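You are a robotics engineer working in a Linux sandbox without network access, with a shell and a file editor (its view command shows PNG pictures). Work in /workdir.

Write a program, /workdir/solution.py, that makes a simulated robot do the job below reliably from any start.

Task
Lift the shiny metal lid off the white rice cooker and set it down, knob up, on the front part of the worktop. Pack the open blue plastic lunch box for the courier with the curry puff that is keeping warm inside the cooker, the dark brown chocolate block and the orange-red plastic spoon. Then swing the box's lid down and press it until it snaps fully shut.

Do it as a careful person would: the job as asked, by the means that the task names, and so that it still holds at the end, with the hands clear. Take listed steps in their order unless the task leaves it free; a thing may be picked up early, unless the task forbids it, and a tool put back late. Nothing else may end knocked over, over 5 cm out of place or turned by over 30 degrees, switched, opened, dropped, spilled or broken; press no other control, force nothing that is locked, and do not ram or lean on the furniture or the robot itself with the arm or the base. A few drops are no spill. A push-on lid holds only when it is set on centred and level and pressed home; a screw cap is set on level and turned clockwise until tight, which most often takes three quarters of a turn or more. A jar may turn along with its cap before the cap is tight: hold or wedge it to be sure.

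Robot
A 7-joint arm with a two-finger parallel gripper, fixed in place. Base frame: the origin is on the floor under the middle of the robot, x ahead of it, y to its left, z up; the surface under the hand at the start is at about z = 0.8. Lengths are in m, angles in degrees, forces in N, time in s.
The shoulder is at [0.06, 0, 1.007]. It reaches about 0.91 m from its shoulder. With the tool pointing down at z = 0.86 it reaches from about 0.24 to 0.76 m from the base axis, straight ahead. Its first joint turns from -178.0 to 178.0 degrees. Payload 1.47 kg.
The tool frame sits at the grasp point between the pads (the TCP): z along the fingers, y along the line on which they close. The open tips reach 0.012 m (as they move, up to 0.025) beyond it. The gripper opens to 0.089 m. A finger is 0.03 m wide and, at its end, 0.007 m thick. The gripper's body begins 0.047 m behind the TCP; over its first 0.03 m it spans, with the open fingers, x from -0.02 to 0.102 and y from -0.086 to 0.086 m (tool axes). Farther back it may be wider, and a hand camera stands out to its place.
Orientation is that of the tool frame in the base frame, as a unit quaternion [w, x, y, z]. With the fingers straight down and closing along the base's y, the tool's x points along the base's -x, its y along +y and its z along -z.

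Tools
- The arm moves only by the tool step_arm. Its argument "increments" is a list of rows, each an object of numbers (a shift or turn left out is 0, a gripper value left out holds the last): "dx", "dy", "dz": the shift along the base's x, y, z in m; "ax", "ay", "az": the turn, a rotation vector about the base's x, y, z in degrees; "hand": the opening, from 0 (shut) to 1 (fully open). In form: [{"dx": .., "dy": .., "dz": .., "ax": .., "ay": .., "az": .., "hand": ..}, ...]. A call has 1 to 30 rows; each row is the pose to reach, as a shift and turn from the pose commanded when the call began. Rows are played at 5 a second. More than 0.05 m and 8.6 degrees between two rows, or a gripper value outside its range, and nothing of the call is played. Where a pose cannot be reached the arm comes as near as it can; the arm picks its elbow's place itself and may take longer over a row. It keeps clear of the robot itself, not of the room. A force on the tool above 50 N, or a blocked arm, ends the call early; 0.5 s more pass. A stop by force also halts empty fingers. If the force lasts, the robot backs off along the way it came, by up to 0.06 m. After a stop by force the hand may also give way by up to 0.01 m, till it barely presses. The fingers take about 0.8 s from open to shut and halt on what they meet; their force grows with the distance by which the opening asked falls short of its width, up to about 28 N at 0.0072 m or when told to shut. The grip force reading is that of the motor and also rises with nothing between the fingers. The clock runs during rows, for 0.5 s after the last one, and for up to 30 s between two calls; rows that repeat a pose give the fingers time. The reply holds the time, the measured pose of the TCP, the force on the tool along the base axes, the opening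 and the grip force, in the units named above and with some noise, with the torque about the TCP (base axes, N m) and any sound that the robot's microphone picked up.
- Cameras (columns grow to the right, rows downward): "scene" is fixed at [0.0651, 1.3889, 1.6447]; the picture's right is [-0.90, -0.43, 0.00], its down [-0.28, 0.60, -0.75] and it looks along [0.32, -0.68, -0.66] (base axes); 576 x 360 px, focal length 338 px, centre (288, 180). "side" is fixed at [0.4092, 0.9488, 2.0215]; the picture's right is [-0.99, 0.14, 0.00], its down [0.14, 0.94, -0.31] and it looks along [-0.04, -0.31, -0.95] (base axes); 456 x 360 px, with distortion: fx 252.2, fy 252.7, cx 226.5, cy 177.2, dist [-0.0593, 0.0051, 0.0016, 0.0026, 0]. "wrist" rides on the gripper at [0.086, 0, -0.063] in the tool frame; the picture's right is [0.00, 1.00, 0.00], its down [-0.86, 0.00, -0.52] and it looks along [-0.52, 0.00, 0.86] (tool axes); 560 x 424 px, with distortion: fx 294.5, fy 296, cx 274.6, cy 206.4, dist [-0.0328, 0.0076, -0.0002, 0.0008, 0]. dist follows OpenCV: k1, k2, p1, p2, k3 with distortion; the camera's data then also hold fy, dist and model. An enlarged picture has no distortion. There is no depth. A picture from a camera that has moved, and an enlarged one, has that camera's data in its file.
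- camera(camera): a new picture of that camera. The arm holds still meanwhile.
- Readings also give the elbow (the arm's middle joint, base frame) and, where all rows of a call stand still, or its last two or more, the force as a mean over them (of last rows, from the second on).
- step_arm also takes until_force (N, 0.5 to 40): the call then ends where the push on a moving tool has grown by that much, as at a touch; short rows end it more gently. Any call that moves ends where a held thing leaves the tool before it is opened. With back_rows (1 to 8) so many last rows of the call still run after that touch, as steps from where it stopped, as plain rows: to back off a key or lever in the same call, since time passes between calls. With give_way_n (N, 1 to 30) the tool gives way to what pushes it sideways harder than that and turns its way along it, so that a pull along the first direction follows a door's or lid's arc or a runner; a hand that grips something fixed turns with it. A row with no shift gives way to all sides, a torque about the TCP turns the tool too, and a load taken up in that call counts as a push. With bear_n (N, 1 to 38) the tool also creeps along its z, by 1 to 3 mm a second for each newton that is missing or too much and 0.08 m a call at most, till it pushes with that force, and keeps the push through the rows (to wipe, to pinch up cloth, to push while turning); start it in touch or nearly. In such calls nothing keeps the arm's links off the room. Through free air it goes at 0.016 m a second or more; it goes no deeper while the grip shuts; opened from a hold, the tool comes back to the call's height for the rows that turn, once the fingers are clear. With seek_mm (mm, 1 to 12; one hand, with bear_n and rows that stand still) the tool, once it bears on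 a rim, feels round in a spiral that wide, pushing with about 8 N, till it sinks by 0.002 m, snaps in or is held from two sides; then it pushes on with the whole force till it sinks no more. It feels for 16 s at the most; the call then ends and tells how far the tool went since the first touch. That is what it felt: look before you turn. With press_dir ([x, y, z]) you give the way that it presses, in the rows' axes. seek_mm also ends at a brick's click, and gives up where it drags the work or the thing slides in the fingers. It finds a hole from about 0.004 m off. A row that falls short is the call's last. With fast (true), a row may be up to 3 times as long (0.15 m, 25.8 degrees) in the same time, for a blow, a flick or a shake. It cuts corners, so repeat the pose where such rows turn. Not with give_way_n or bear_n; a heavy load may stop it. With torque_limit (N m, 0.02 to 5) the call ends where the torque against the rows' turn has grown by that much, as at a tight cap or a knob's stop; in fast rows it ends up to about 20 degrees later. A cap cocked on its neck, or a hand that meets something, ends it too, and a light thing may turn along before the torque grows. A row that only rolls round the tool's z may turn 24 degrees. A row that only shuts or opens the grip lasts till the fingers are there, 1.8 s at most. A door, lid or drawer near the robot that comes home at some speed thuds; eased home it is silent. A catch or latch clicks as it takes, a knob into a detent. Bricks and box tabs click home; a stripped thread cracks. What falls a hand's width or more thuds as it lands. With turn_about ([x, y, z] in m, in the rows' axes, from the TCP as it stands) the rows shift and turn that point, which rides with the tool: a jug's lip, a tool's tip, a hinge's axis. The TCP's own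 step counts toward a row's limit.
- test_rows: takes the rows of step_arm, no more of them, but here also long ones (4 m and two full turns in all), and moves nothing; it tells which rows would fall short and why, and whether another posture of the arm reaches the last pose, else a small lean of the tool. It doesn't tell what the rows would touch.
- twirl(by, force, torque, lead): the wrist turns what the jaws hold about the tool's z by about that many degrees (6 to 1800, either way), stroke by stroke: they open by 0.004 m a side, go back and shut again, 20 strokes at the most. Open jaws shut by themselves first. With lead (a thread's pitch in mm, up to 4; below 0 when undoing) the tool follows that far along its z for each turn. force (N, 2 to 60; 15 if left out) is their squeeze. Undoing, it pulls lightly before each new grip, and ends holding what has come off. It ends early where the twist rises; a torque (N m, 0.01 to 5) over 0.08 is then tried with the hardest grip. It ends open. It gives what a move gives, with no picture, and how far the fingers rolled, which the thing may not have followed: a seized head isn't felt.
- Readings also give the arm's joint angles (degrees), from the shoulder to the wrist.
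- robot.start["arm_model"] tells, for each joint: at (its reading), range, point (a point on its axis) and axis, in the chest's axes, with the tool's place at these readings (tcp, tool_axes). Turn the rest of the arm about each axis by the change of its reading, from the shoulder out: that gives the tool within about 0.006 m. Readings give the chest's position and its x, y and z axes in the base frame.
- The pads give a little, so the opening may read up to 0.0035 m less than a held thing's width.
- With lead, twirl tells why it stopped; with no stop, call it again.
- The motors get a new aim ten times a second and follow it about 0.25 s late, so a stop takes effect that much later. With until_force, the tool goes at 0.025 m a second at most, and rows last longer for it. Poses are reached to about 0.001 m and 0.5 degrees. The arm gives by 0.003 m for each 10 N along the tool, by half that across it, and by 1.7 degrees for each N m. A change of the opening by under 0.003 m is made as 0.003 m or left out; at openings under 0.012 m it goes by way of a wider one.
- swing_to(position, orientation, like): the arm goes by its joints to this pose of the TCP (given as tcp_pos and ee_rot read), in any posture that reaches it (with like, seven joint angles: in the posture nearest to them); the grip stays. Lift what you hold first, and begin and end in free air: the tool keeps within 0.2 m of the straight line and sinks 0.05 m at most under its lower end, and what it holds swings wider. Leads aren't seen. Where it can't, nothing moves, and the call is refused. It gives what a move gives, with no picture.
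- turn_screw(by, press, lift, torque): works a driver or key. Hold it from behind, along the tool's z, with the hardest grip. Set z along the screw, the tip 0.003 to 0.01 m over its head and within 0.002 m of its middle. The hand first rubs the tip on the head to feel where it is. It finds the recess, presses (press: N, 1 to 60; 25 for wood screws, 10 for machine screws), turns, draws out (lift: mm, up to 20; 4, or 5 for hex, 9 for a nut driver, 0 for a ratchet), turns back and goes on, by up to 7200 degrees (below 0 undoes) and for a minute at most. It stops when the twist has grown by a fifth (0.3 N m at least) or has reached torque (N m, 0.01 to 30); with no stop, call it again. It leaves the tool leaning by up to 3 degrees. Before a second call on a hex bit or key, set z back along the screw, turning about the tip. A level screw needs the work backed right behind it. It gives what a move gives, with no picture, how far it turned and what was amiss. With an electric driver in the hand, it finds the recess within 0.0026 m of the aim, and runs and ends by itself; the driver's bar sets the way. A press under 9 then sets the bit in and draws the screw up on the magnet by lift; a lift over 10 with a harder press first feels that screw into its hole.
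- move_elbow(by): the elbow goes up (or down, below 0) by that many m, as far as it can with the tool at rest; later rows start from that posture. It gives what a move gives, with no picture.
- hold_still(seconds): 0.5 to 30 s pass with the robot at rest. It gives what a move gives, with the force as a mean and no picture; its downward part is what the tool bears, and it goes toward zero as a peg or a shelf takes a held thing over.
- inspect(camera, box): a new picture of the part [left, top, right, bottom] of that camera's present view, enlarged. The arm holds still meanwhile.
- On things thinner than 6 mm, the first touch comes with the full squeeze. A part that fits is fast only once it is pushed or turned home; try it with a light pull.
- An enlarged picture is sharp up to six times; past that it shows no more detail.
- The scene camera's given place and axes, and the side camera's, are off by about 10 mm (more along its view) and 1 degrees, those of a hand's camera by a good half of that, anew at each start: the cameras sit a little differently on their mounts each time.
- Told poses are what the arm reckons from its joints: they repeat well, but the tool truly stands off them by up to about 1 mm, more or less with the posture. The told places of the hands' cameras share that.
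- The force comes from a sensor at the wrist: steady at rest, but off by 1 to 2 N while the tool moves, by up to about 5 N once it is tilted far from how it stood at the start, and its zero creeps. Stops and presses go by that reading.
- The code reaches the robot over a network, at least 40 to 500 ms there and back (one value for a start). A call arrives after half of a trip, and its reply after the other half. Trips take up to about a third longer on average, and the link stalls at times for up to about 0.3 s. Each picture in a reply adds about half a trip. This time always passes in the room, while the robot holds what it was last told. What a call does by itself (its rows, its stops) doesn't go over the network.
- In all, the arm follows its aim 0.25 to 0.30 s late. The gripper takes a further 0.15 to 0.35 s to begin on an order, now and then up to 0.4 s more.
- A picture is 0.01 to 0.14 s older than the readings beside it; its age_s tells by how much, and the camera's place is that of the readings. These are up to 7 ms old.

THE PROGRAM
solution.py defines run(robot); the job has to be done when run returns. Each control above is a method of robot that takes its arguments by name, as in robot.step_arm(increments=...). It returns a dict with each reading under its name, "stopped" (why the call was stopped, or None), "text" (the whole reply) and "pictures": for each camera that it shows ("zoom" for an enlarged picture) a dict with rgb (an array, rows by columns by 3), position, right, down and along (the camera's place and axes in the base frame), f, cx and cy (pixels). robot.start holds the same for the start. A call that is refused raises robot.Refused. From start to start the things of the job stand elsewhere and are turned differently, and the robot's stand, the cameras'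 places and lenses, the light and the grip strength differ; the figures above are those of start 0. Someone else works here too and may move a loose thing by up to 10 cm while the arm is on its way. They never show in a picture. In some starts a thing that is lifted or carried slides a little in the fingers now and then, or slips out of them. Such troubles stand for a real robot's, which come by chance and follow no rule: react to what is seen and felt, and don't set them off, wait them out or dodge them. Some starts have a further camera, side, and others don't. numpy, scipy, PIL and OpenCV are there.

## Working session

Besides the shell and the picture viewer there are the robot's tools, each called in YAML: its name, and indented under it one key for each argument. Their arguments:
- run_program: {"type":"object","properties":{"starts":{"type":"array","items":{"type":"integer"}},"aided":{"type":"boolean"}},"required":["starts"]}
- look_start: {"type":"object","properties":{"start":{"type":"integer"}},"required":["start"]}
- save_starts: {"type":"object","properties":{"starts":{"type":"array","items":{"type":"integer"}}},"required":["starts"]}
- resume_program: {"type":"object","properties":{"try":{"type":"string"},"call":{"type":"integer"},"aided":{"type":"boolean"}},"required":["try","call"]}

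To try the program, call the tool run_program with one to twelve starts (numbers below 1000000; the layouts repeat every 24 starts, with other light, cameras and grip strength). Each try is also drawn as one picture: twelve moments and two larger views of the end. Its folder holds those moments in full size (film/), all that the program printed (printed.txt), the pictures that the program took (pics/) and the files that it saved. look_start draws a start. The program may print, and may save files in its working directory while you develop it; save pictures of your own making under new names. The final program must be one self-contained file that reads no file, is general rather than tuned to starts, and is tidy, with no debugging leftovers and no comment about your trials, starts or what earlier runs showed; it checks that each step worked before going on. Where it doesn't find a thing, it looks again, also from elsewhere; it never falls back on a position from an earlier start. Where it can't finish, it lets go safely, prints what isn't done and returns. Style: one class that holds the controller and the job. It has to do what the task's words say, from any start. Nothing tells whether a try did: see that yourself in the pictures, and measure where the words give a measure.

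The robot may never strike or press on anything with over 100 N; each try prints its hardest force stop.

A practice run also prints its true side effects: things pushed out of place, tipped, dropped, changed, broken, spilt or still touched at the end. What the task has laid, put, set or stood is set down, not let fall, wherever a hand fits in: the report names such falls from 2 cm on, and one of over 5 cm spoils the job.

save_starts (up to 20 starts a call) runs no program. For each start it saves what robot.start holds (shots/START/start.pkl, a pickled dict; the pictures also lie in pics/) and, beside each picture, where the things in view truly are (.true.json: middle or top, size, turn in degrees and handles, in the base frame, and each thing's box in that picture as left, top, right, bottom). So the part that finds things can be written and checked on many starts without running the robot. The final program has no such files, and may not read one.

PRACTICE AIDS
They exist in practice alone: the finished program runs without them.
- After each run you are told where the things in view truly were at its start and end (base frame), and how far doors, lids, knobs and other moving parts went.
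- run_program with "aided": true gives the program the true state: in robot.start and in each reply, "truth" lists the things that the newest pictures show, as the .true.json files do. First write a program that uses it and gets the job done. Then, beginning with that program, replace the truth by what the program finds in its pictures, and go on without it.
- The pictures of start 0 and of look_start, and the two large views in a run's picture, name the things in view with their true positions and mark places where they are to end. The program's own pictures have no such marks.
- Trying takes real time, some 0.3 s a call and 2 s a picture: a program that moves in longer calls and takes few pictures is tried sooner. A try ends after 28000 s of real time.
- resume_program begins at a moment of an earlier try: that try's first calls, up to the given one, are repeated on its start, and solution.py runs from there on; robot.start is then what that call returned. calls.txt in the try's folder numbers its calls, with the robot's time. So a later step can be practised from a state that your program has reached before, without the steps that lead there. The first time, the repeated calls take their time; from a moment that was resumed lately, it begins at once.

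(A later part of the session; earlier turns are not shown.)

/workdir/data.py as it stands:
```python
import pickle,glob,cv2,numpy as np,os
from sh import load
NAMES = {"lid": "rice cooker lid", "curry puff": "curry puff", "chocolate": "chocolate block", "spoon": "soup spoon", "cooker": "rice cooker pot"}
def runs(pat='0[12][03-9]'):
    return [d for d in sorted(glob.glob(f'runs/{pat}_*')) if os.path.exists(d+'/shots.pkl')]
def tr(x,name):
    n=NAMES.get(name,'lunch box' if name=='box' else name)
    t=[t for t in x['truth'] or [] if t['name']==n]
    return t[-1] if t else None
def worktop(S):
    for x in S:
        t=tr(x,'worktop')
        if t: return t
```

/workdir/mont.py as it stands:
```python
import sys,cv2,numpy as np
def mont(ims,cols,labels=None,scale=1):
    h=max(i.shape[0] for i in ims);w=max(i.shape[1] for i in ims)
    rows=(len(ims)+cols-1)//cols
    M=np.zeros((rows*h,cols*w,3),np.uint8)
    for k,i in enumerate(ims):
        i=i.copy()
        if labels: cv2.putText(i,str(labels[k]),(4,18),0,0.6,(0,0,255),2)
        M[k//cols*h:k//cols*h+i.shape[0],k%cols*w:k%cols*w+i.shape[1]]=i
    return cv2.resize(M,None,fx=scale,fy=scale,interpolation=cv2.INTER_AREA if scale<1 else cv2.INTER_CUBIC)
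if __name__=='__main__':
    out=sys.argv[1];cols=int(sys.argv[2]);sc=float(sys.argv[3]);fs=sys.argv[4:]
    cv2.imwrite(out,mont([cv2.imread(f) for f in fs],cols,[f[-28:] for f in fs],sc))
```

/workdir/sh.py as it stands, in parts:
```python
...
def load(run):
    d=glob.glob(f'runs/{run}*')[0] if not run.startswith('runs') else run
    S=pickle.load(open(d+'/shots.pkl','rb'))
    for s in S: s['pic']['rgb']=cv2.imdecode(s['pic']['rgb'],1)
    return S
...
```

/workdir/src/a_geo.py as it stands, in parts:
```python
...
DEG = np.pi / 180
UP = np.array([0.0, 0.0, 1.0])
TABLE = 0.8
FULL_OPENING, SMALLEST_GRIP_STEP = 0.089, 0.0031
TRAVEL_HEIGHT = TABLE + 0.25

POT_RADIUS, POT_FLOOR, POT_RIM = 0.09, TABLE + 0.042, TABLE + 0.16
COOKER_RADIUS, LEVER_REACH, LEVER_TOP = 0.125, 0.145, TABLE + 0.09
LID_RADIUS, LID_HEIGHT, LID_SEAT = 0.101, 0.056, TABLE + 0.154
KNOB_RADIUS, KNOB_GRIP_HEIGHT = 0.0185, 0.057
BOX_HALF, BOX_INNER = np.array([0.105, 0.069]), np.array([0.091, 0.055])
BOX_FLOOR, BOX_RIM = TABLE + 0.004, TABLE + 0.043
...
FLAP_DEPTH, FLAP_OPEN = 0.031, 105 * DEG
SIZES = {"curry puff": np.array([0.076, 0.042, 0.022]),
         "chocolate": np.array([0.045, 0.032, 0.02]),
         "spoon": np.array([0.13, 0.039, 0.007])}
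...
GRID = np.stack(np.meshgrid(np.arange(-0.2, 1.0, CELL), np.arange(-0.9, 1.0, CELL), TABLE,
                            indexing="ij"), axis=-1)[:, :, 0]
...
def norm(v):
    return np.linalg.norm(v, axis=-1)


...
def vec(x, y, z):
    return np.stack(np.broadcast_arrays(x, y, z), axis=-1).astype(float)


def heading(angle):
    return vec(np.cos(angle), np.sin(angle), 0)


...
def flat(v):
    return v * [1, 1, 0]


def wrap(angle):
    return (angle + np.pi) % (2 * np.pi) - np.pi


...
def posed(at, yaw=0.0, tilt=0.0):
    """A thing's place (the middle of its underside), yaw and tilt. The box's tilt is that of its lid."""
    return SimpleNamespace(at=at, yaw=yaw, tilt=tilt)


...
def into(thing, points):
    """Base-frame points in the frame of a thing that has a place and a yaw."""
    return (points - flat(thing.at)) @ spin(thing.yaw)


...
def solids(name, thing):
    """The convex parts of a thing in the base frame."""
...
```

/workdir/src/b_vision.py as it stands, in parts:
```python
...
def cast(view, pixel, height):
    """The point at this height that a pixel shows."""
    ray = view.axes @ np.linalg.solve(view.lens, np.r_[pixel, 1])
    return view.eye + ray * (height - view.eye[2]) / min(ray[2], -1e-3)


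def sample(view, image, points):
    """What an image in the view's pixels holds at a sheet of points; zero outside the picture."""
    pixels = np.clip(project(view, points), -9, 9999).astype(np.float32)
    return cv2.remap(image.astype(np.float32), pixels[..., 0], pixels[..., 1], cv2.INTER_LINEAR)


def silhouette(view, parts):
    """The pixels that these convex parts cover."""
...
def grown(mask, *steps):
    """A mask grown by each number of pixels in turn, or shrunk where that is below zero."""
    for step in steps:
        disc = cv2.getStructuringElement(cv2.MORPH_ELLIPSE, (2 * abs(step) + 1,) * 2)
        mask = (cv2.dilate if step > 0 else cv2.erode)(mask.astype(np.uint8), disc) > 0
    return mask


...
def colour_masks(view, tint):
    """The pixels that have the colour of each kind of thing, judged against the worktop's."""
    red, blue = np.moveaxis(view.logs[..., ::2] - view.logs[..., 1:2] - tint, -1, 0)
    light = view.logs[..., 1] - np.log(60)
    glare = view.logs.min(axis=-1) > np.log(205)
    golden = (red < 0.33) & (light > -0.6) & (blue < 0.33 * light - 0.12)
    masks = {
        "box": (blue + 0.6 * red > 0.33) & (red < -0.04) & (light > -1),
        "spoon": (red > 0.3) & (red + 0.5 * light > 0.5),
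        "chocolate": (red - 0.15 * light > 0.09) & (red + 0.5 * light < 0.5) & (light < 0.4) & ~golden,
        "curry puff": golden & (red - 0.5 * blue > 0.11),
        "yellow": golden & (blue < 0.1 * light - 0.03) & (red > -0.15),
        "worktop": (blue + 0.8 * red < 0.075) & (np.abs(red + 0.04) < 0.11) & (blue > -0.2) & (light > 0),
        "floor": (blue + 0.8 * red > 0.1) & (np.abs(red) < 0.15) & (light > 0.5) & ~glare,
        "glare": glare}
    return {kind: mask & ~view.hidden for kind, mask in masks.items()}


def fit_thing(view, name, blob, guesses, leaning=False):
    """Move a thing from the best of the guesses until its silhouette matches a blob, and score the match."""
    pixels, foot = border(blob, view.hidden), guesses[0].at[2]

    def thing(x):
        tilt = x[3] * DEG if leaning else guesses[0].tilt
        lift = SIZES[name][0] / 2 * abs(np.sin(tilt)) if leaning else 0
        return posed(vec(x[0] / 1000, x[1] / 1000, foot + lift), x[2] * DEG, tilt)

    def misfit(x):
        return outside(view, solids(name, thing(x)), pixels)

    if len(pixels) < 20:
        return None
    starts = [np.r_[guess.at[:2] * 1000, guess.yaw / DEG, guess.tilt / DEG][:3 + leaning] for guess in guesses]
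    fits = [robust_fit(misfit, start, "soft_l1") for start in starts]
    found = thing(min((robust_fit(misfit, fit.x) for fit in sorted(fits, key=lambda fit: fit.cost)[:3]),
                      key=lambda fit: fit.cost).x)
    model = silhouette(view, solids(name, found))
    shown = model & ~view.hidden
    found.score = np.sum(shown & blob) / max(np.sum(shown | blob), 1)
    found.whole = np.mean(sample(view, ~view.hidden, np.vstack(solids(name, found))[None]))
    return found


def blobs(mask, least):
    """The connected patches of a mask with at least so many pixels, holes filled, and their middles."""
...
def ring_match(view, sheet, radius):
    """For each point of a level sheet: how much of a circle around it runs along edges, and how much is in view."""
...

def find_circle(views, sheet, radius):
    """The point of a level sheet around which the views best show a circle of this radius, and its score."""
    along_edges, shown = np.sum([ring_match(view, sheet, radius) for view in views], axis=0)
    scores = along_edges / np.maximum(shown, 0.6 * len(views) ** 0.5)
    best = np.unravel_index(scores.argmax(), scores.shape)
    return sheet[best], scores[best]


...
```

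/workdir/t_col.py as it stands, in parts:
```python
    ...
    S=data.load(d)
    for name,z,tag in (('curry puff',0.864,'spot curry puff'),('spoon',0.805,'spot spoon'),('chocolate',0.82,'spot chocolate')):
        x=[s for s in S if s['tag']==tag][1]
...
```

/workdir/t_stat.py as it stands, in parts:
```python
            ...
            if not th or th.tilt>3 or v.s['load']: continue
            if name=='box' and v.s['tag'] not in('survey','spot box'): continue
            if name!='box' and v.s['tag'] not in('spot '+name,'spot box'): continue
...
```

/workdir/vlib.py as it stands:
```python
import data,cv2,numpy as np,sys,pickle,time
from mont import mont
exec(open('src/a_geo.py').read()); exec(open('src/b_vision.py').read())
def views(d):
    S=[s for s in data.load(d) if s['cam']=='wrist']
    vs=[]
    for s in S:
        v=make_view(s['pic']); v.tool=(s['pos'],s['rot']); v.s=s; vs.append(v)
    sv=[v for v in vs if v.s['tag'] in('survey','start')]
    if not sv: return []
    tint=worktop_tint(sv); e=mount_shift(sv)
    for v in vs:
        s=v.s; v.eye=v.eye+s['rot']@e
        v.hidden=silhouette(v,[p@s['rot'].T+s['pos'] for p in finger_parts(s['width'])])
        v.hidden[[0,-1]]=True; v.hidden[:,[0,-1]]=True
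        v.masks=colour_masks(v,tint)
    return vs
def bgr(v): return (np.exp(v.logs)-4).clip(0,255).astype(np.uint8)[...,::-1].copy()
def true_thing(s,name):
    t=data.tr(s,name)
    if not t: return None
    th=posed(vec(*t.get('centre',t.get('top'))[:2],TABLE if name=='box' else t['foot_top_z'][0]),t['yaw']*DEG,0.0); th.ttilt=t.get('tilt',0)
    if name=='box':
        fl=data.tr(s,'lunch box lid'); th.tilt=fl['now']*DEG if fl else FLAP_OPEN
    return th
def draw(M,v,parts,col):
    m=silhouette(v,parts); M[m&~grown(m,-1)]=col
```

```bash
cd /workdir; python3 - <<'E'
s=open('src/b_vision.py').read()
s=s.replace('''        "glare": glare}''','''        "dull": (np.abs(red) < 0.25) & (np.abs(blue - 0.05) < 0.4),
        "glare": glare}''')
s=s.replace('''    found.whole = np.mean(sample(view, ~view.hidden, np.vstack(solids(name, found))[None]))
''','''    found.shown = np.mean(sample(view, ~view.hidden, np.vstack(solids(name, found))[None]))
''')
a=s.index('def find_circle')
s=s[:a]+'''def circle_scores(views, sheet, radius):
    """For each point of a level sheet, how well the views show a circle of this radius around it."""
    along_edges, shown = np.sum([ring_match(view, sheet, radius) for view in views], axis=0)
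    return along_edges / np.maximum(shown, 0.6 * len(views) ** 0.5)


def peak(scores):
    return np.unravel_index(scores.argmax(), scores.shape)


def patch(centre, reach, cell=0.001):
    steps = np.arange(-reach, reach, cell)
    return centre + vec(steps[:, None], steps, 0)


def metal_discs(views, foot):
    """A map of how well the views show a dull disc of the lid's size standing at this height."""
    sheet = flat(GRID) + UP * (foot + LID_RIM)
    dull, shown = (ndimage.uniform_filter(sum(sample(view, mask(view), sheet) for view in views), 28)
                   for mask in (lambda view: view.masks["dull"], lambda view: ~view.hidden))
    return circle_scores(views, sheet, LID_RADIUS) * np.clip(2 * dull / (shown + 0.01) - 0.4, 0, 1)


def fit_lid(view, near):
    """The upright lid near this place, if its knob and rim both show."""
    sheet = patch(near, LID_RADIUS + 0.04)
    knob = circle_scores([view], sheet + UP * (LID_HEIGHT - 0.002), KNOB_RADIUS - 0.0015)
    rim = circle_scores([view], sheet + UP * LID_RIM, LID_RADIUS)
    best = peak((knob + 0.5 * rim) * (norm(sheet - near) < 0.04))
    found = posed(sheet[best])
    found.score = min(knob[best], 2 * rim[best])
    return found if found.score > 0.55 else None
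'''
open('src/b_vision.py','w').write(s)
s=open('src/a_geo.py').read()
s=s.replace("LID_RADIUS, LID_HEIGHT, LID_SEAT = 0.101, 0.056, TABLE + 0.154","LID_RADIUS, LID_RIM, LID_HEIGHT, LID_SEAT = 0.101, 0.008, 0.056, TABLE + 0.154")
open('src/a_geo.py','w').write(s)
E
cat > t_ring.py <<'E'
from vlib import *
for d in data.runs():
    V=views(d)
    if not V: continue
    sv=[v for v in V if v.s['tag'] in('survey','start')]
    L=[true_thing(v.s,'lid') for v in V if true_thing(v.s,'lid')][0]
    sc=metal_discs(sv,LID_SEAT)
    far=norm(flat(GRID-L.at))>0.04
    out=f"{d[5:]:12s} coarse {sc[~far].max():.2f} other {sc[far].max():.2f} err {norm(flat(GRID[peak(sc)]-L.at))*1000:3.0f} |"
    for v in V:
        if v.s['tag']=='spot lid':
            t=true_thing(v.s,'lid')
            if not t: continue
            f=fit_lid(v,t.at+[0.02,0.01,0]); c=metal_discs([v],t.at[2])
            out+=(f" {f.score:.2f}/{norm(flat(f.at-t.at))*1000:.0f}" if f else ' -')+f"({norm(flat(GRID[peak(c)]-t.at))*1000:.0f})"
    out+=' pot'
    for v in [v for v in V if v.s['tag']=='spot curry puff'][:3]:
        t=true_thing(v.s,'cooker')
        if not t: continue
        sh=patch(flat(t.at)+UP*POT_RIM,0.13); c=circle_scores([v],sh,POT_RADIUS); out+=f" {c.max():.2f}/{norm(flat(sh[peak(c)]-t.at))*1000:.0f}"
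    print(out[:200])
E
time python3 t_ring.py
```

```text
013_start0   coarse 0.65 other 0.40 err  10 | 0.85/1(0) 0.82/2(0) 0.74/1(5) 0.80/1(1) pot 0.91/2 0.42/2 0.12/42
014_start1   coarse 0.67 other 0.45 err   4 | 0.80/1(3) 0.82/1(4) 0.82/2(4) 0.79/1(1) pot 0.93/1 0.70/1 0.11/41
014_start15  coarse 0.74 other 0.44 err  15 | 0.85/1(0) 0.78/3(0) 0.81/3(5) 0.81/1(4) pot 0.94/2 0.89/1 0.15/40
014_start21  coarse 0.75 other 0.42 err   5 | 0.83/1(0) 0.82/0(0) 0.71/1(0) 0.92/0(1) pot 0.96/0 0.96/1 0.18/32
014_start3   coarse 0.78 other 0.44 err   8 | 0.81/1(1) 0.82/1(1) 0.79/1(1) 0.82/1(0) pot 0.95/0 0.67/1 0.09/50
014_start7   coarse 0.75 other 0.42 err  11 | 0.78/1(0) 0.78/1(0) 0.73/0(0) 0.86/2(0) pot 0.97/0 0.91/1 0.11/39
014_start9   coarse 0.74 other 0.40 err   7 | 0.82/2(5) 0.81/2(5) 0.79/1(5) 0.89/2(3) pot 0.96/2 0.95/1 0.12/49
015_start50  coarse 0.75 other 0.45 err  16 | 0.84/2(5) 0.83/1(0) 0.77/1(0) 0.82/2(1) pot 0.92/2 0.94/2 0.11/43
015_start52  coarse 0.70 other 0.40 err  11 | 0.85/1(0) 0.84/1(0) 0.86/1(0) 0.85/1(1) pot 0.95/1 0.91/3 0.12/46
015_start53  coarse 0.66 other 0.43 err  16 | 0.84/2(0) 0.81/0(0) 0.76/2(0) 0.82/2(3) pot 0.97/1 0.50/2 0.11/45
015_start54  coarse 0.67 other 0.48 err   5 | 0.84/3(0) 0.82/3(0) 0.80/1(5) 0.81/2(3) pot 0.93/3 0.93/2 0.12/39
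015_start56  coarse 0.75 other 0.41 err  10 | 0.85/1(0) 0.82/1(0) 0.68/1(0) 0.84/1(4) pot 0.95/1 0.92/1 0.12/52
015_start58  coarse 0.78 other 0.40 err   5 | 0.84/3(5) 0.77/1(0) 0.77/2(0) 0.81/2(2) pot 0.96/2 0.93/2 0.16/28
015_start59  coarse 0.72 other 0.44 err  16 | 0.86/1(0) 0.83/1(0) 0.77/0(0) 0.88/1(1) pot 0.95/1 0.95/1 0.17/34
015_start60  coarse 0.58 other 0.44 err  22 | 0.84/1(0) 0.78/0(0) 0.82/0(0) 0.93/0(1) pot 0.94/0 0.96/1 0.12/40
015_start62  coarse 0.77 other 0.47 err   6 | 0.84/2(1) 0.79/0(1) 0.74/1(1) 0.83/1(1) pot 0.97/1 0.71/3 0.12/46
015_start66  coarse 0.45 other 0.41 err  10 | 0.82/0(0) 0.81/0(0) 0.82/0(0) 0.81/0(1) pot 0.96/1 0.78/2 0.13/37
015_start68  coarse 0.76 other 0.47 err  11 | 0.83/1(0) 0.80/2(0) 0.79/0(0) 0.86/2(6) pot 0.92/2 0.51/1 0.09/50
020_start50  coarse 0.72 other 0.43 err  15 | 0.83/2(5) 0.83/1(0) 0.74/1(0) 0.84/2(5) pot 0.93/2 0.95/1 0.12/34
020_start52  coarse 0.70 other 0.37 err  11 | 0.84/1(0) 0.83/1(0) 0.86/1(0) 0.83/1(1) pot 0.94/1 0.92/3 0.12/46
020_start53  coarse 0.74 other 0.53 err  16 | 0.80/3(0) 0.78/0(0) 0.75/2(0) 0.83/2(4) pot 0.97/2 0.53/1 0.12/46
020_start56  coarse 0.70 other 0.41 err  10 | 0.85/1(0) 0.82/1(0) 0.76/1(0) 0.84/1(5) pot 0.94/1 0.84/1 0.10/52
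020_start58  coarse 0.68 other 0.43 err  16 | 0.84/3(5) 0.78/2(0) 0.79/2(0) 0.82/2(2) pot 0.96/2 0.95/2 0.14/1
020_start59  coarse 0.72 other 0.44 err  15 | 0.84/1(0) 0.82/2(0) 0.78/0(0) -(104) -(120) -(2) -(21) -(37) -(1) -(23) -(21) -(1) -(18) -(32) -(2) -(20) -(33) -(2) -(9) -(30) -(2) -(19) -(26) pot
020_start61  coarse 0.69 other 0.39 err  21 | 0.84/1(0) 0.82/1(0) 0.72/1(0) 0.85/1(1) pot 0.96/0 0.49/2 0.12/39
020_start64  coarse 0.73 other 0.49 err  16 | 0.82/3(0) 0.82/1(0) 0.80/2(0) 0.84/1(4) pot 0.95/2 0.75/1 0.11/42
020_start65  coarse 0.74 other 0.41 err  12 | 0.80/2(3) 0.83/2(3) 0.79/2(2) 0.92/2(0) pot 0.95/2 0.63/2 0.10/51
020_start67  coarse 0.61 other 0.39 err   5 | 0.81/1(0) 0.79/0(0) 0.72/1(0) 0.86/2(1) pot 0.93/0 0.76/1 0.10/50
020_start70  coarse 0.75 other 0.42 err  10 | 0.80/1(0) 0.76/1(0) 0.72/1(0) 0.82/1(0) pot 0.95/0 0.80/2 0.10/39
020_start71  coarse 0.73 other 0.38 err  10 | 0.83/0(0) 0.79/2(0) 0.72/0(0) 0.92/0(0) pot 0.95/1 0.75/0 0.11/41
real	0m24.328s
user	0m24.795s
sys	0m0.453s
```

```bash
cd /workdir; cat > src/d_look.py <<'E'

    # ----------------------------------------------------------- looking

    def footing(self, view, pixel, height):
        """The place on the pot's floor, the box's floor or the worktop under a thing seen at this pixel."""
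        in_pot, in_box = (cast(view, pixel, floor + height) - UP * height for floor in (POT_FLOOR, BOX_FLOOR))
        if "cooker" in self.things and norm(flat(in_pot - self.things["cooker"].at)) < POT_RADIUS:
            return in_pot
        return in_box if self.is_in_box(in_box) else cast(view, pixel, TABLE + height) - UP * height

    def is_in_box(self, point):
        return "box" in self.things and np.all(np.abs(into(self.things["box"], point)[:2]) < BOX_INNER)

    def match_item(self, view, name):
        """The best match for an item in a view."""
        matches = []
        for kind in (name, "yellow")[:1 + (name == "curry puff")]:
            for blob, middle in blobs(view.masks[kind], 50):
                at = self.footing(view, middle, SIZES[name][2] / 2)
                yaws = np.arange(0, np.pi if name == "chocolate" else 2 * np.pi, np.pi / 4)
                guesses = [posed(at, yaw) for yaw in yaws]
                size = blob.sum() / max(silhouette(view, solids(name, guesses[0])).sum(), 1)
                if 0.3 < size < 2.5 and norm(at - self.shoulder) < REACH:
                    level = fit_thing(view, name, blob, guesses)
                    matches.append(level)
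                    if name == "spoon" and level and level.score < 0.85:
                        guesses = [posed(level.at, level.yaw, tilt * DEG) for tilt in (-40, -15, 15, 40)]
                        matches.append(fit_thing(view, name, blob, guesses, leaning=True))
                        matches[-1].score -= 0.06
        return best_of(matches)

    def match_box(self, view):
        """The best match for the box in a view, with its lid open or down."""
        matches = []
        for blob, middle in blobs(grown(view.masks["box"], 3, -3), 2500):
            at = cast(view, middle, BOX_RIM) - UP * (BOX_RIM - TABLE)
            guesses = [posed(at - heading(yaw + np.pi / 2) * 0.05, yaw, FLAP_OPEN) for yaw in np.arange(12) * np.pi / 6]
            matches.append(fit_thing(view, "box", blob, guesses))
            if "box" in self.things:
                matches.append(fit_thing(view, "box", blob, [posed(at, self.things["box"].yaw)]))
        return best_of(matches)
E
cat >> src/b_vision.py <<'E'


def best_of(matches):
    return max(filter(None, matches), key=lambda match: match.score * min(match.shown + 0.4, 1), default=None)
E
sed -i 's/^TRAVEL_HEIGHT = TABLE + 0.25/TRAVEL_HEIGHT, REACH = TABLE + 0.25, 0.91/' src/a_geo.py
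cat > t_items.py <<'E'
from vlib import *
exec('class L:\n'+open('src/d_look.py').read())
import multiprocessing as mp
def work(d):
    V=views(d); rows=[]
    l=L(); l.shoulder=np.array([0.06,0,1.007]); l.things={}
    for k in('box','lid'):
        t=[true_thing(v.s,k) for v in V if true_thing(v.s,k)]
        if t: l.things['cooker' if k=='lid' else k]=t[0]
    for i,v in enumerate(V):
        tag=v.s['tag']
        if v.s['load']: continue
        names=['box','chocolate','spoon'] if tag in('survey','start') else ['box','chocolate','spoon','curry puff'] if tag=='spot box' else [tag[5:]] if tag[5:] in SIZES else []
        for n in names:
            t0=time.process_time()
            m=l.match_box(v) if n=='box' else l.match_item(v,n)
            t=true_thing(v.s,n); dt=time.process_time()-t0
            vis=np.mean(sample(v,~v.hidden,np.vstack(solids(n,t))[None])) if t else 0
            rows.append(dict(d=d,i=i,tag=tag,n=n,m=m,t=t,vis=vis,dt=dt,w=v.s['width']))
    return rows
if __name__=='__main__':
    R=sum(mp.Pool(2).map(work,data.runs(*sys.argv[1:])),[]); pickle.dump(R,open('items.pkl','wb'))
E
cat > t_items2.py <<'E'
from vlib import *
R=pickle.load(open('items.pkl','rb'))
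for r in R:
    m,t=r['m'],r['t']
    r['e']=norm(flat(m.at-t.at))*1000 if m and t else 999
    per=2 if r['n']=='chocolate' or r['n']=='curry puff' else 1
    r['a']=abs(wrap(per*(m.yaw-t.yaw)))/per/DEG if m and t else 999
for n in('box','chocolate','spoon','curry puff'):
    for tag in('survey','spot '+n,'spot box')[:2 if n=='box' else 3]:
        G=[r for r in R if r['n']==n and r['tag'].replace('start','survey')==tag]
        if not G: continue
        ok=[r for r in G if r['e']<8 and r['a']<10]
        print(f"== {n} {tag}: {len(ok)}/{len(G)} dt {np.mean([r['dt'] for r in G]):.2f}",*([ 'err',np.percentile([r['e'] for r in ok],[50,90,100]).round(1),'ang',np.percentile([r['a'] for r in ok],[50,90,100]).round(1),'score',np.percentile([r['m'].score for r in ok],[0,5,50]).round(2)] if ok else []))
        for r in G:
            if r in ok: continue
            m=r['m']
            if (m and m.score>float(sys.argv[1]) and m.shown>0.4) or (r['vis']>0.8 and tag!='survey' and r['w']>0.01):
                print('   ',r['d'][5:],r['i'],f"vis {r['vis']:.1f} tt {r['t'] and r['t'].ttilt}",m and f"score {m.score:.2f} shown {m.shown:.1f} err {r['e']:.0f} ang {r['a']:.0f} tilt {m.tilt/DEG:.0f}", 'w',r['w'])
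E
time python3 t_items.py; python3 t_items2.py 0.6
```

```text
== box survey: 131/134 dt 0.10 err [3.2 5.6 6.9] ang [0.3 0.9 2. ] score [0.72 0.9  0.96]
    015_start54 1 vis 0.6 tt 0 score 0.90 shown 0.6 err 9 ang 4 tilt 105 w 0.0888
    020_start59 3 vis 0.5 tt 0 score 0.96 shown 0.5 err 9 ang 2 tilt 105 w 0.0889
    020_start70 2 vis 0.5 tt 0 score 0.96 shown 0.6 err 94 ang 179 tilt 105 w 0.089
== box spot box: 79/81 dt 0.12 err [2.4 4.6 7.4] ang [0.4 1.2 2.9] score [0.87 0.93 0.97]
    014_start21 19 vis 0.8 tt 0 score 0.75 shown 0.8 err 12 ang 15 tilt 105 w 0.0
    020_start61 23 vis 0.6 tt 0 score 0.67 shown 0.8 err 39 ang 1 tilt 105 w 0.0
== chocolate survey: 40/134 dt 0.05 err [4.1 6.5 7.8] ang [2.9 8.8 9.4] score [0.62 0.64 0.73]
    013_start0 1 vis 1.0 tt 0 score 0.69 shown 1.0 err 7 ang 11 tilt 0 w 0.0887
    013_start0 2 vis 1.0 tt 0 score 0.68 shown 1.0 err 4 ang 14 tilt 0 w 0.0887
    013_start0 3 vis 1.0 tt 0 score 0.64 shown 1.0 err 1 ang 12 tilt 0 w 0.0887
    014_start1 3 vis 1.0 tt 0 score 0.66 shown 1.0 err 6 ang 12 tilt 0 w 0.0889
    014_start15 0 vis 1.0 tt 0 score 0.67 shown 1.0 err 5 ang 18 tilt 0 w 0.0889
    014_start15 1 vis 1.0 tt 0 score 0.67 shown 1.0 err 6 ang 17 tilt 0 w 0.0889
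    014_start15 2 vis 1.0 tt 0 score 0.64 shown 1.0 err 1 ang 23 tilt 0 w 0.0889
    014_start15 3 vis 1.0 tt 0 score 0.67 shown 1.0 err 6 ang 14 tilt 0 w 0.0889
    014_start21 0 vis 1.0 tt 0 score 0.65 shown 1.0 err 3 ang 18 tilt 0 w 0.0888
    014_start21 2 vis 0.0 tt 0 score 0.65 shown 0.8 err 389 ang 49 tilt 0 w 0.0888
    014_start21 3 vis 1.0 tt 0 score 0.65 shown 1.0 err 4 ang 20 tilt 0 w 0.0888
    014_start3 0 vis 1.0 tt 0 score 0.69 shown 1.0 err 7 ang 12 tilt 0 w 0.0888
    014_start3 1 vis 1.0 tt 0 score 0.61 shown 1.0 err 7 ang 14 tilt 0 w 0.0888
    014_start3 3 vis 0.8 tt 0 score 0.84 shown 0.6 err 12 ang 1 tilt 0 w 0.0888
    014_start7 2 vis 1.0 tt 0 score 0.71 shown 0.5 err 344 ang 71 tilt 0 w 0.0888
    014_start9 1 vis 1.0 tt 0 score 0.69 shown 1.0 err 7 ang 15 tilt 0 w 0.0888
    014_start9 2 vis 1.0 tt 0 score 0.71 shown 1.0 err 7 ang 13 tilt 0 w 0.0888
    014_start9 3 vis 1.0 tt 0 score 0.73 shown 1.0 err 5 ang 12 tilt 0 w 0.0888
    015_start50 0 vis 0.8 tt 0 score 0.80 shown 0.8 err 9 ang 1 tilt 0 w 0.089
    015_start50 1 vis 1.0 tt 0 score 0.68 shown 1.0 err 6 ang 16 tilt 0 w 0.089
    015_start50 2 vis 1.0 tt 0 score 0.71 shown 1.0 err 4 ang 13 tilt 0 w 0.089
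    015_start50 3 vis 1.0 tt 0 score 0.76 shown 1.0 err 5 ang 12 tilt 0 w 0.089
    015_start52 1 vis 1.0 tt 0 score 0.67 shown 1.0 err 7 ang 16 tilt 0 w 0.0888
    015_start52 2 vis 1.0 tt 0 score 0.67 shown 1.0 err 3 ang 18 tilt 0 w 0.0888
    015_start52 3 vis 1.0 tt 0 score 0.69 shown 1.0 err 2 ang 12 tilt 0 w 0.0888
    015_start53 1 vis 1.0 tt 0 score 0.67 shown 1.0 err 5 ang 11 tilt 0 w 0.0888
    015_start56 0 vis 1.0 tt 0 score 0.68 shown 1.0 err 8 ang 12 tilt 0 w 0.0887
    015_start58 0 vis 1.0 tt 0 score 0.63 shown 1.0 err 7 ang 14 tilt 0 w 0.0889
    015_start58 1 vis 1.0 tt 0 score 0.62 shown 1.0 err 6 ang 15 tilt 0 w 0.0889
    015_start58 2 vis 1.0 tt 0 score 0.74 shown 0.8 err 292 ang 1 tilt 0 w 0.0889
    015_start58 3 vis 1.0 tt 0 score 0.63 shown 1.0 err 8 ang 13 tilt 0 w 0.0889
    015_start59 1 vis 1.0 tt 0 score 0.64 shown 1.0 err 6 ang 13 tilt 0 w 0.0889
    015_start60 0 vis 1.0 tt 0 score 0.65 shown 1.0 err 4 ang 17 tilt 0 w 0.0888
    015_start60 1 vis 1.0 tt 0 score 0.64 shown 1.0 err 2 ang 17 tilt 0 w 0.0888
    015_start60 3 vis 1.0 tt 0 score 0.64 shown 1.0 err 4 ang 15 tilt 0 w 0.0888
    015_start62 0 vis 1.0 tt 0 score 0.66 shown 1.0 err 3 ang 12 tilt 0 w 0.0887
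    015_start62 1 vis 1.0 tt 0 score 0.68 shown 1.0 err 3 ang 12 tilt 0 w 0.0887
    015_start62 3 vis 1.0 tt 0 score 0.63 shown 1.0 err 7 ang 18 tilt 0 w 0.0887
    015_start68 0 vis 0.5 tt 0 score 0.77 shown 0.9 err 675 ang 3 tilt 0 w 0.0889
    015_start68 1 vis 1.0 tt 0 score 0.66 shown 1.0 err 3 ang 15 tilt 0 w 0.0889
    015_start68 2 vis 1.0 tt 0 score 0.69 shown 1.0 err 4 ang 16 tilt 0 w 0.0889
    015_start68 3 vis 1.0 tt 0 score 0.72 shown 1.0 err 4 ang 12 tilt 0 w 0.0889
    020_start50 3 vis 1.0 tt 0 score 0.65 shown 1.0 err 5 ang 19 tilt 0 w 0.089
    020_start50 4 vis 1.0 tt 0 score 0.72 shown 1.0 err 5 ang 12 tilt 0 w 0.089
    020_start52 0 vis 1.0 tt 0 score 0.71 shown 1.0 err 5 ang 12 tilt 0 w 0.0888
    020_start52 3 vis 1.0 tt 0 score 0.67 shown 1.0 err 7 ang 15 tilt 0 w 0.0888
    020_start52 4 vis 1.0 tt 0 score 0.84 shown 0.5 err 856 ang 68 tilt 0 w 0.0888
    020_start56 1 vis 1.0 tt 0 score 0.70 shown 1.0 err 9 ang 2 tilt 0 w 0.0887
    020_start56 3 vis 1.0 tt 0 score 0.72 shown 1.0 err 4 ang 11 tilt 0 w 0.0887
    020_start58 1 vis 1.0 tt 0 score 0.63 shown 1.0 err 7 ang 13 tilt 0 w 0.0889
    020_start58 2 vis 1.0 tt 0 score 0.67 shown 1.0 err 4 ang 11 tilt 0 w 0.0889
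    020_start58 4 vis 1.0 tt 0 score 0.63 shown 1.0 err 8 ang 15 tilt 0 w 0.0889
    020_start59 2 vis 1.0 tt 0 score 0.66 shown 1.0 err 12 ang 15 tilt 0 w 0.0889
    020_start59 3 vis 1.0 tt 0 score 0.67 shown 1.0 err 6 ang 15 tilt 0 w 0.0889
    020_start64 0 vis 1.0 tt 0 score 0.63 shown 1.0 err 6 ang 21 tilt 0 w 0.0889
    020_start65 0 vis 1.0 tt 0 score 0.66 shown 0.9 err 413 ang 10 tilt 0 w 0.0887
    020_start65 4 vis 1.0 tt 0 score 0.69 shown 0.5 err 449 ang 22 tilt 0 w 0.0887
    020_start67 4 vis 0.0 tt 0 score 0.66 shown 1.0 err 416 ang 11 tilt 0 w 0.0888
    020_start70 1 vis 1.0 tt 0 score 0.63 shown 1.0 err 4 ang 16 tilt 0 w 0.089
    020_start70 2 vis 1.0 tt 0 score 0.63 shown 1.0 err 4 ang 23 tilt 0 w 0.089
    020_start70 3 vis 1.0 tt 0 score 0.65 shown 1.0 err 3 ang 18 tilt 0 w 0.089
    020_start71 0 vis 1.0 tt 0 score 0.62 shown 1.0 err 13 ang 79 tilt 0 w 0.0889
    020_start71 1 vis 0.1 tt 0 score 0.67 shown 0.6 err 873 ang 70 tilt 0 w 0.0889
    020_start71 2 vis 1.0 tt 0 score 0.70 shown 1.0 err 6 ang 11 tilt 0 w 0.0889
    020_start71 3 vis 1.0 tt 0 score 0.69 shown 1.0 err 4 ang 13 tilt 0 w 0.0889
    020_start71 4 vis 0.0 tt 0 score 0.74 shown 0.4 err 496 ang 34 tilt 0 w 0.0889
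== chocolate spot chocolate: 60/61 dt 0.04 err [1.5 2.6 4.1] ang [0.5 1.1 2.2] score [0.83 0.87 0.9 ]
    014_start9 13 vis 1.0 tt 0 score 0.92 shown 1.0 err 10 ang 0 tilt 0 w 0.0664
== chocolate spot box: 53/81 dt 0.04 err [2.3 3.3 5. ] ang [1.2 3.6 6.2] score [0.8  0.84 0.87]
    014_start1 20 vis 1.0 tt 0 None w 0.0889
    014_start15 20 vis 1.0 tt 0 None w 0.0889
    014_start21 20 vis 1.0 tt 0 None w 0.0888
    014_start3 20 vis 1.0 tt 0 score 0.47 shown 1.0 err 138 ang 80 tilt 0 w 0.0888
    014_start7 20 vis 1.0 tt 0 None w 0.0888
    014_start9 22 vis 1.0 tt 0 None w 0.0888
    015_start50 20 vis 1.0 tt 0 None w 0.0883
    015_start52 21 vis 1.0 tt 0 None w 0.0888
    015_start53 32 vis 1.0 tt 0 None w 0.0888
    015_start54 20 vis 1.0 tt 0 None w 0.0888
    015_start56 23 vis 1.0 tt 0 None w 0.0887
    015_start59 20 vis 1.0 tt 0 score 0.23 shown 1.0 err 82 ang 44 tilt 0 w 0.0889
    015_start60 20 vis 1.0 tt 0 score 0.17 shown 1.0 err 257 ang 84 tilt 0 w 0.0888
    015_start62 20 vis 1.0 tt 0 score 0.56 shown 1.0 err 81 ang 73 tilt 0 w 0.0887
    015_start66 23 vis 1.0 tt 0 score 0.12 shown 1.0 err 191 ang 75 tilt 0 w 0.0888
    015_start68 23 vis 1.0 tt 0 None w 0.0889
    020_start50 21 vis 1.0 tt 0 None w 0.089
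    020_start52 21 vis 1.0 tt 0 None w 0.0888
    020_start53 28 vis 1.0 tt 0 None w 0.0888
    020_start56 23 vis 1.0 tt 0 None w 0.0887
    020_start58 27 vis 1.0 tt 0 None w 0.0889
    020_start61 22 vis 1.0 tt 0 score 0.88 shown 0.9 err 346 ang 10 tilt 0 w 0.0886
    020_start61 24 vis 1.0 tt 0 score 0.19 shown 1.0 err 81 ang 72 tilt 0 w 0.0889
    020_start64 29 vis 1.0 tt 0 None w 0.0889
    020_start65 21 vis 1.0 tt 0 score 0.29 shown 1.0 err 265 ang 78 tilt 0 w 0.0887
    020_start67 21 vis 1.0 tt 0 None w 0.0888
    020_start70 26 vis 1.0 tt 0 None w 0.0883
    020_start71 21 vis 1.0 tt 0 None w 0.0889
== spoon survey: 98/134 dt 0.04 err [4.  6.7 7.9] ang [0.4 1.  2.6] score [0.42 0.83 0.92]
    015_start58 3 vis 0.9 tt 0 score 0.95 shown 0.9 err 8 ang 1 tilt 0 w 0.0889
    020_start71 2 vis 1.0 tt 0 score 0.90 shown 1.0 err 9 ang 0 tilt 0 w 0.0889
== spoon spot spoon: 81/85 dt 0.05 err [1.5 2.7 3.6] ang [0.3 0.8 1.8] score [0.8  0.92 0.96]
    020_start53 19 vis 1.0 tt 40 score 0.76 shown 1.0 err 25 ang 1 tilt 0 w 0.028
    020_start53 20 vis 1.0 tt 40 score 0.67 shown 1.0 err 37 ang 0 tilt 0 w 0.028
    020_start64 24 vis 1.0 tt 180 score 0.85 shown 1.0 err 8 ang 0 tilt 0 w 0.0277
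    020_start64 25 vis 0.9 tt 180 score 0.83 shown 1.0 err 9 ang 0 tilt 0 w 0.0277
== spoon spot box: 36/81 dt 0.03 err [2.5 3.6 4.9] ang [0.3 1.2 6.6] score [0.52 0.6  0.94]
    014_start1 20 vis 1.0 tt 0 None w 0.0889
    014_start15 20 vis 1.0 tt 0 None w 0.0889
    014_start21 20 vis 1.0 tt 0 None w 0.0888
    014_start3 20 vis 1.0 tt 0 None w 0.0888
    014_start7 20 vis 1.0 tt 0 None w 0.0888
    014_start9 22 vis 1.0 tt 0 None w 0.0888
    015_start50 20 vis 1.0 tt 0 None w 0.0883
    015_start52 21 vis 1.0 tt 0 None w 0.0888
    015_start53 32 vis 1.0 tt 0 None w 0.0888
    015_start54 20 vis 1.0 tt 0 None w 0.0888
    015_start56 23 vis 1.0 tt 0 None w 0.0887
    015_start59 20 vis 1.0 tt 0 None w 0.0889
    015_start60 20 vis 1.0 tt 0 None w 0.0888
    015_start62 20 vis 1.0 tt 0 None w 0.0887
    015_start66 23 vis 1.0 tt 0 None w 0.0888
    015_start68 23 vis 1.0 tt 0 None w 0.0889
    020_start50 21 vis 1.0 tt 0 None w 0.089
    020_start52 21 vis 1.0 tt 0 None w 0.0888
    020_start53 28 vis 1.0 tt 0 None w 0.0888
    020_start56 23 vis 1.0 tt 0 None w 0.0887
    020_start58 27 vis 1.0 tt 0 None w 0.0889
    020_start61 24 vis 1.0 tt 0 None w 0.0889
    020_start64 29 vis 1.0 tt 180 None w 0.0889
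    020_start65 21 vis 1.0 tt 0 None w 0.0887
    020_start67 21 vis 1.0 tt 0 None w 0.0888
    020_start70 26 vis 1.0 tt 0 None w 0.0883
    020_start71 21 vis 1.0 tt 0 None w 0.0889
== curry puff spot curry puff: 105/108 dt 0.15 err [1.4 3.  4.6] ang [0.4 1.2 9.7] score [0.8  0.83 0.88]
    015_start53 14 vis 1.0 tt 0 score 0.77 shown 1.0 err 7 ang 12 tilt 0 w 0.0888
    015_start53 17 vis 1.0 tt 0 score 0.78 shown 1.0 err 8 ang 12 tilt 0 w 0.0885
    015_start53 19 vis 1.0 tt 0 score 0.90 shown 0.9 err 143 ang 75 tilt 0 w 0.0577
== curry puff spot box: 25/81 dt 0.10 err [1.9 4.3 7.4] ang [0.9 7.8 9.7] score [0.77 0.8  0.86]
    014_start1 19 vis 1.0 tt 0 score 0.69 shown 0.9 err 13 ang 27 tilt 0 w 0.0
    014_start15 19 vis 1.0 tt 0 score 0.66 shown 1.0 err 133 ang 28 tilt 0 w 0.0
    014_start21 19 vis 1.0 tt 0 score 0.67 shown 1.0 err 8 ang 24 tilt 0 w 0.0
    014_start3 19 vis 1.0 tt 0 score 0.67 shown 1.0 err 6 ang 24 tilt 0 w 0.0
    014_start7 19 vis 1.0 tt 0 score 0.70 shown 1.0 err 6 ang 20 tilt 0 w 0.0
    014_start7 20 vis 1.0 tt 0 score 0.26 shown 1.0 err 68 ang 3 tilt 0 w 0.0888
    014_start9 21 vis 1.0 tt 0 score 0.74 shown 1.0 err 5 ang 17 tilt 0 w 0.0
    014_start9 22 vis 0.0 tt None score 0.89 shown 0.8 err 999 ang 999 tilt 0 w 0.0888
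    015_start50 19 vis 1.0 tt 0 score 0.72 shown 1.0 err 5 ang 22 tilt 0 w 0.0
    015_start50 20 vis 1.0 tt 0 None w 0.0883
    015_start52 20 vis 1.0 tt 0 score 0.71 shown 1.0 err 7 ang 23 tilt 0 w 0.0
    015_start52 21 vis 1.0 tt 0 None w 0.0888
    015_start53 30 vis 1.0 tt 0 score 0.76 shown 1.0 err 3 ang 14 tilt 0 w 0.0888
    015_start53 31 vis 1.0 tt 0 score 0.79 shown 0.5 err 289 ang 24 tilt 0 w 0.0
    015_start53 32 vis 1.0 tt 0 None w 0.0888
    015_start54 19 vis 1.0 tt 0 score 0.68 shown 1.0 err 9 ang 24 tilt 0 w 0.0
    015_start54 20 vis 1.0 tt 0 score 0.85 shown 0.8 err 194 ang 87 tilt 0 w 0.0888
    015_start56 22 vis 1.0 tt 0 score 0.71 shown 1.0 err 2 ang 17 tilt 0 w 0.0
    015_start59 18 vis 1.0 tt 0 score 0.91 shown 0.6 err 297 ang 67 tilt 0 w 0.0889
    015_start59 19 vis 1.0 tt 0 score 0.74 shown 1.0 err 5 ang 17 tilt 0 w 0.0
    015_start60 19 vis 1.0 tt 0 score 0.72 shown 1.0 err 6 ang 20 tilt 0 w 0.0
    015_start60 20 vis 0.0 tt None score 0.64 shown 0.6 err 999 ang 999 tilt 0 w 0.0888
    015_start62 19 vis 1.0 tt 0 score 0.68 shown 1.0 err 6 ang 25 tilt 0 w 0.0
    015_start66 21 vis 1.0 tt 0 score 0.82 shown 1.0 err 4 ang 11 tilt 0 w 0.0888
    015_start66 22 vis 1.0 tt 0 score 0.66 shown 1.0 err 11 ang 27 tilt 0 w 0.0
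    015_start66 23 vis 1.0 tt 0 score 0.02 shown 1.0 err 74 ang 52 tilt 0 w 0.0888
    015_start68 23 vis 1.0 tt 0 None w 0.0889
    020_start50 20 vis 1.0 tt 0 score 0.71 shown 1.0 err 5 ang 21 tilt 0 w 0.0
    020_start52 20 vis 1.0 tt 0 score 0.75 shown 1.0 err 4 ang 12 tilt 0 w 0.0
    020_start53 27 vis 1.0 tt 0 score 0.80 shown 0.5 err 286 ang 26 tilt 0 w 0.0
    020_start53 28 vis 1.0 tt 0 None w 0.0888
    020_start56 22 vis 1.0 tt 0 score 0.69 shown 1.0 err 16 ang 27 tilt 0 w 0.0
    020_start58 26 vis 1.0 tt 0 score 0.76 shown 1.0 err 536 ang 60 tilt 0 w 0.0
    020_start58 27 vis 1.0 tt 0 None w 0.0889
    020_start61 23 vis 0.8 tt 0 score 0.73 shown 0.8 err 5 ang 22 tilt 0 w 0.0
    020_start61 24 vis 1.0 tt 0 score 0.88 shown 0.8 err 285 ang 74 tilt 0 w 0.0889
    020_start64 28 vis 1.0 tt 0 score 0.69 shown 0.9 err 14 ang 26 tilt 0 w 0.0
    020_start64 29 vis 1.0 tt 0 score 0.35 shown 1.0 err 219 ang 5 tilt 0 w 0.0889
    020_start67 20 vis 1.0 tt 0 score 0.67 shown 1.0 err 12 ang 31 tilt 0 w 0.0
    020_start67 21 vis 1.0 tt 0 None w 0.0888
    020_start70 25 vis 1.0 tt 0 score 0.77 shown 1.0 err 8 ang 11 tilt 0 w 0.0
    020_start71 20 vis 1.0 tt 0 score 0.67 shown 1.0 err 13 ang 29 tilt 0 w 0.0
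real	0m48.975s
user	1m28.539s
sys	0m1.071s
```

```bash
cd /workdir; cat > t_one.py <<'E'
from vlib import *
exec('class L:\n'+open('src/d_look.py').read())
ims=[];cacheV={}
for a in sys.argv[2:]:
    d,i,n=a.split(':'); d='runs/'+d; V=cacheV.setdefault(d,views(d)); v=V[int(i)]
    l=L(); l.shoulder=np.array([0.06,0,1.007]); l.things={}
    for k in('box','lid'):
        t=[true_thing(x.s,k) for x in V if true_thing(x.s,k)]
        if t: l.things['cooker' if k=='lid' else k]=t[0]
    m=l.match_box(v) if n=='box' else l.match_item(v,n); M=bgr(v)
    k=v.masks[n]; M[k&~grown(k,-1)]=(0,255,0)
    if m: draw(M,v,solids(n,m),(255,255,255))
    print(a,m and (m.at.round(3),round(m.yaw/DEG),round(m.tilt/DEG),round(m.score,2)),data.tr(v.s,n))
    ims.append(M)
cv2.imwrite('v/a.png',mont(ims,3,sys.argv[2:],float(sys.argv[1])))
E
python3 t_one.py 1 020_start53:18:spoon 020_start53:19:spoon 020_start53:20:spoon 020_start64:24:spoon 014_start9:13:chocolate 020_start70:2:box 020_start50:3:chocolate 020_start50:20:"curry puff" 020_start50:11:"curry puff"
```

```text
020_start53:18:spoon (array([0.405, 0.316, 0.804]), 215, 0, np.float64(0.8)) {'name': 'soup spoon', 'centre': [0.405, 0.313, 0.847], 'size': [0.13, 0.036, 0.007], 'yaw': -147.0, 'tilt': 40, 'foot_top_z': [0.823, 0.872]}
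020_start53:19:spoon (array([0.383, 0.301, 0.804]), 214, 0, np.float64(0.76)) {'name': 'soup spoon', 'centre': [0.405, 0.313, 0.847], 'size': [0.13, 0.036, 0.007], 'yaw': -147.0, 'tilt': 40, 'foot_top_z': [0.823, 0.872]}
020_start53:20:spoon (array([0.373, 0.294, 0.804]), 213, 0, np.float64(0.67)) {'name': 'soup spoon', 'centre': [0.405, 0.313, 0.847], 'size': [0.13, 0.036, 0.007], 'yaw': -147.0, 'tilt': 40, 'foot_top_z': [0.823, 0.872]}
020_start64:24:spoon (array([0.425, 0.435, 0.8  ]), 179, 0, np.float64(0.85)) {'name': 'soup spoon', 'centre': [0.417, 0.434, 0.803], 'size': [0.13, 0.036, 0.007], 'yaw': 179.0, 'tilt': 180, 'foot_top_z': [0.8, 0.807]}
014_start9:13:chocolate (array([0.535, 0.412, 0.8  ]), 0, 0, np.float64(0.92)) {'name': 'chocolate block', 'centre': [0.534, 0.402, 0.81], 'size': [0.045, 0.032, 0.02], 'yaw': 0.0, 'tilt': 0, 'foot_top_z': [0.8, 0.82]}
020_start70:2:box (array([0.267, 0.21 , 0.8  ]), 294, 105, np.float64(0.96)) {'name': 'lunch box', 'centre': [0.352, 0.248, 0.821], 'size': [0.21, 0.138, 0.043], 'yaw': 115.0, 'tilt': 0, 'foot_top_z': [0.8, 0.843]}
020_start50:3:chocolate (array([0.492, 0.513, 0.8  ]), 132, 0, np.float64(0.65)) {'name': 'chocolate block', 'centre': [0.496, 0.509, 0.81], 'size': [0.045, 0.032, 0.02], 'yaw': 113.0, 'tilt': 0, 'foot_top_z': [0.8, 0.82]}
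020_start50:20:curry puff (array([0.315, 0.362, 0.804]), 107, 0, np.float64(0.71)) {'name': 'curry puff', 'centre': [0.315, 0.367, 0.815], 'size': [0.076, 0.042, 0.022], 'yaw': 86.0, 'tilt': 0, 'foot_top_z': [0.804, 0.826]}
020_start50:11:curry puff (array([0.689, 0.287, 0.842]), 181, 0, np.float64(0.9)) {'name': 'curry puff', 'centre': [0.69, 0.286, 0.853], 'size': [0.076, 0.042, 0.022], 'yaw': 180.0, 'tilt': 0, 'foot_top_z': [0.842, 0.864]}
```

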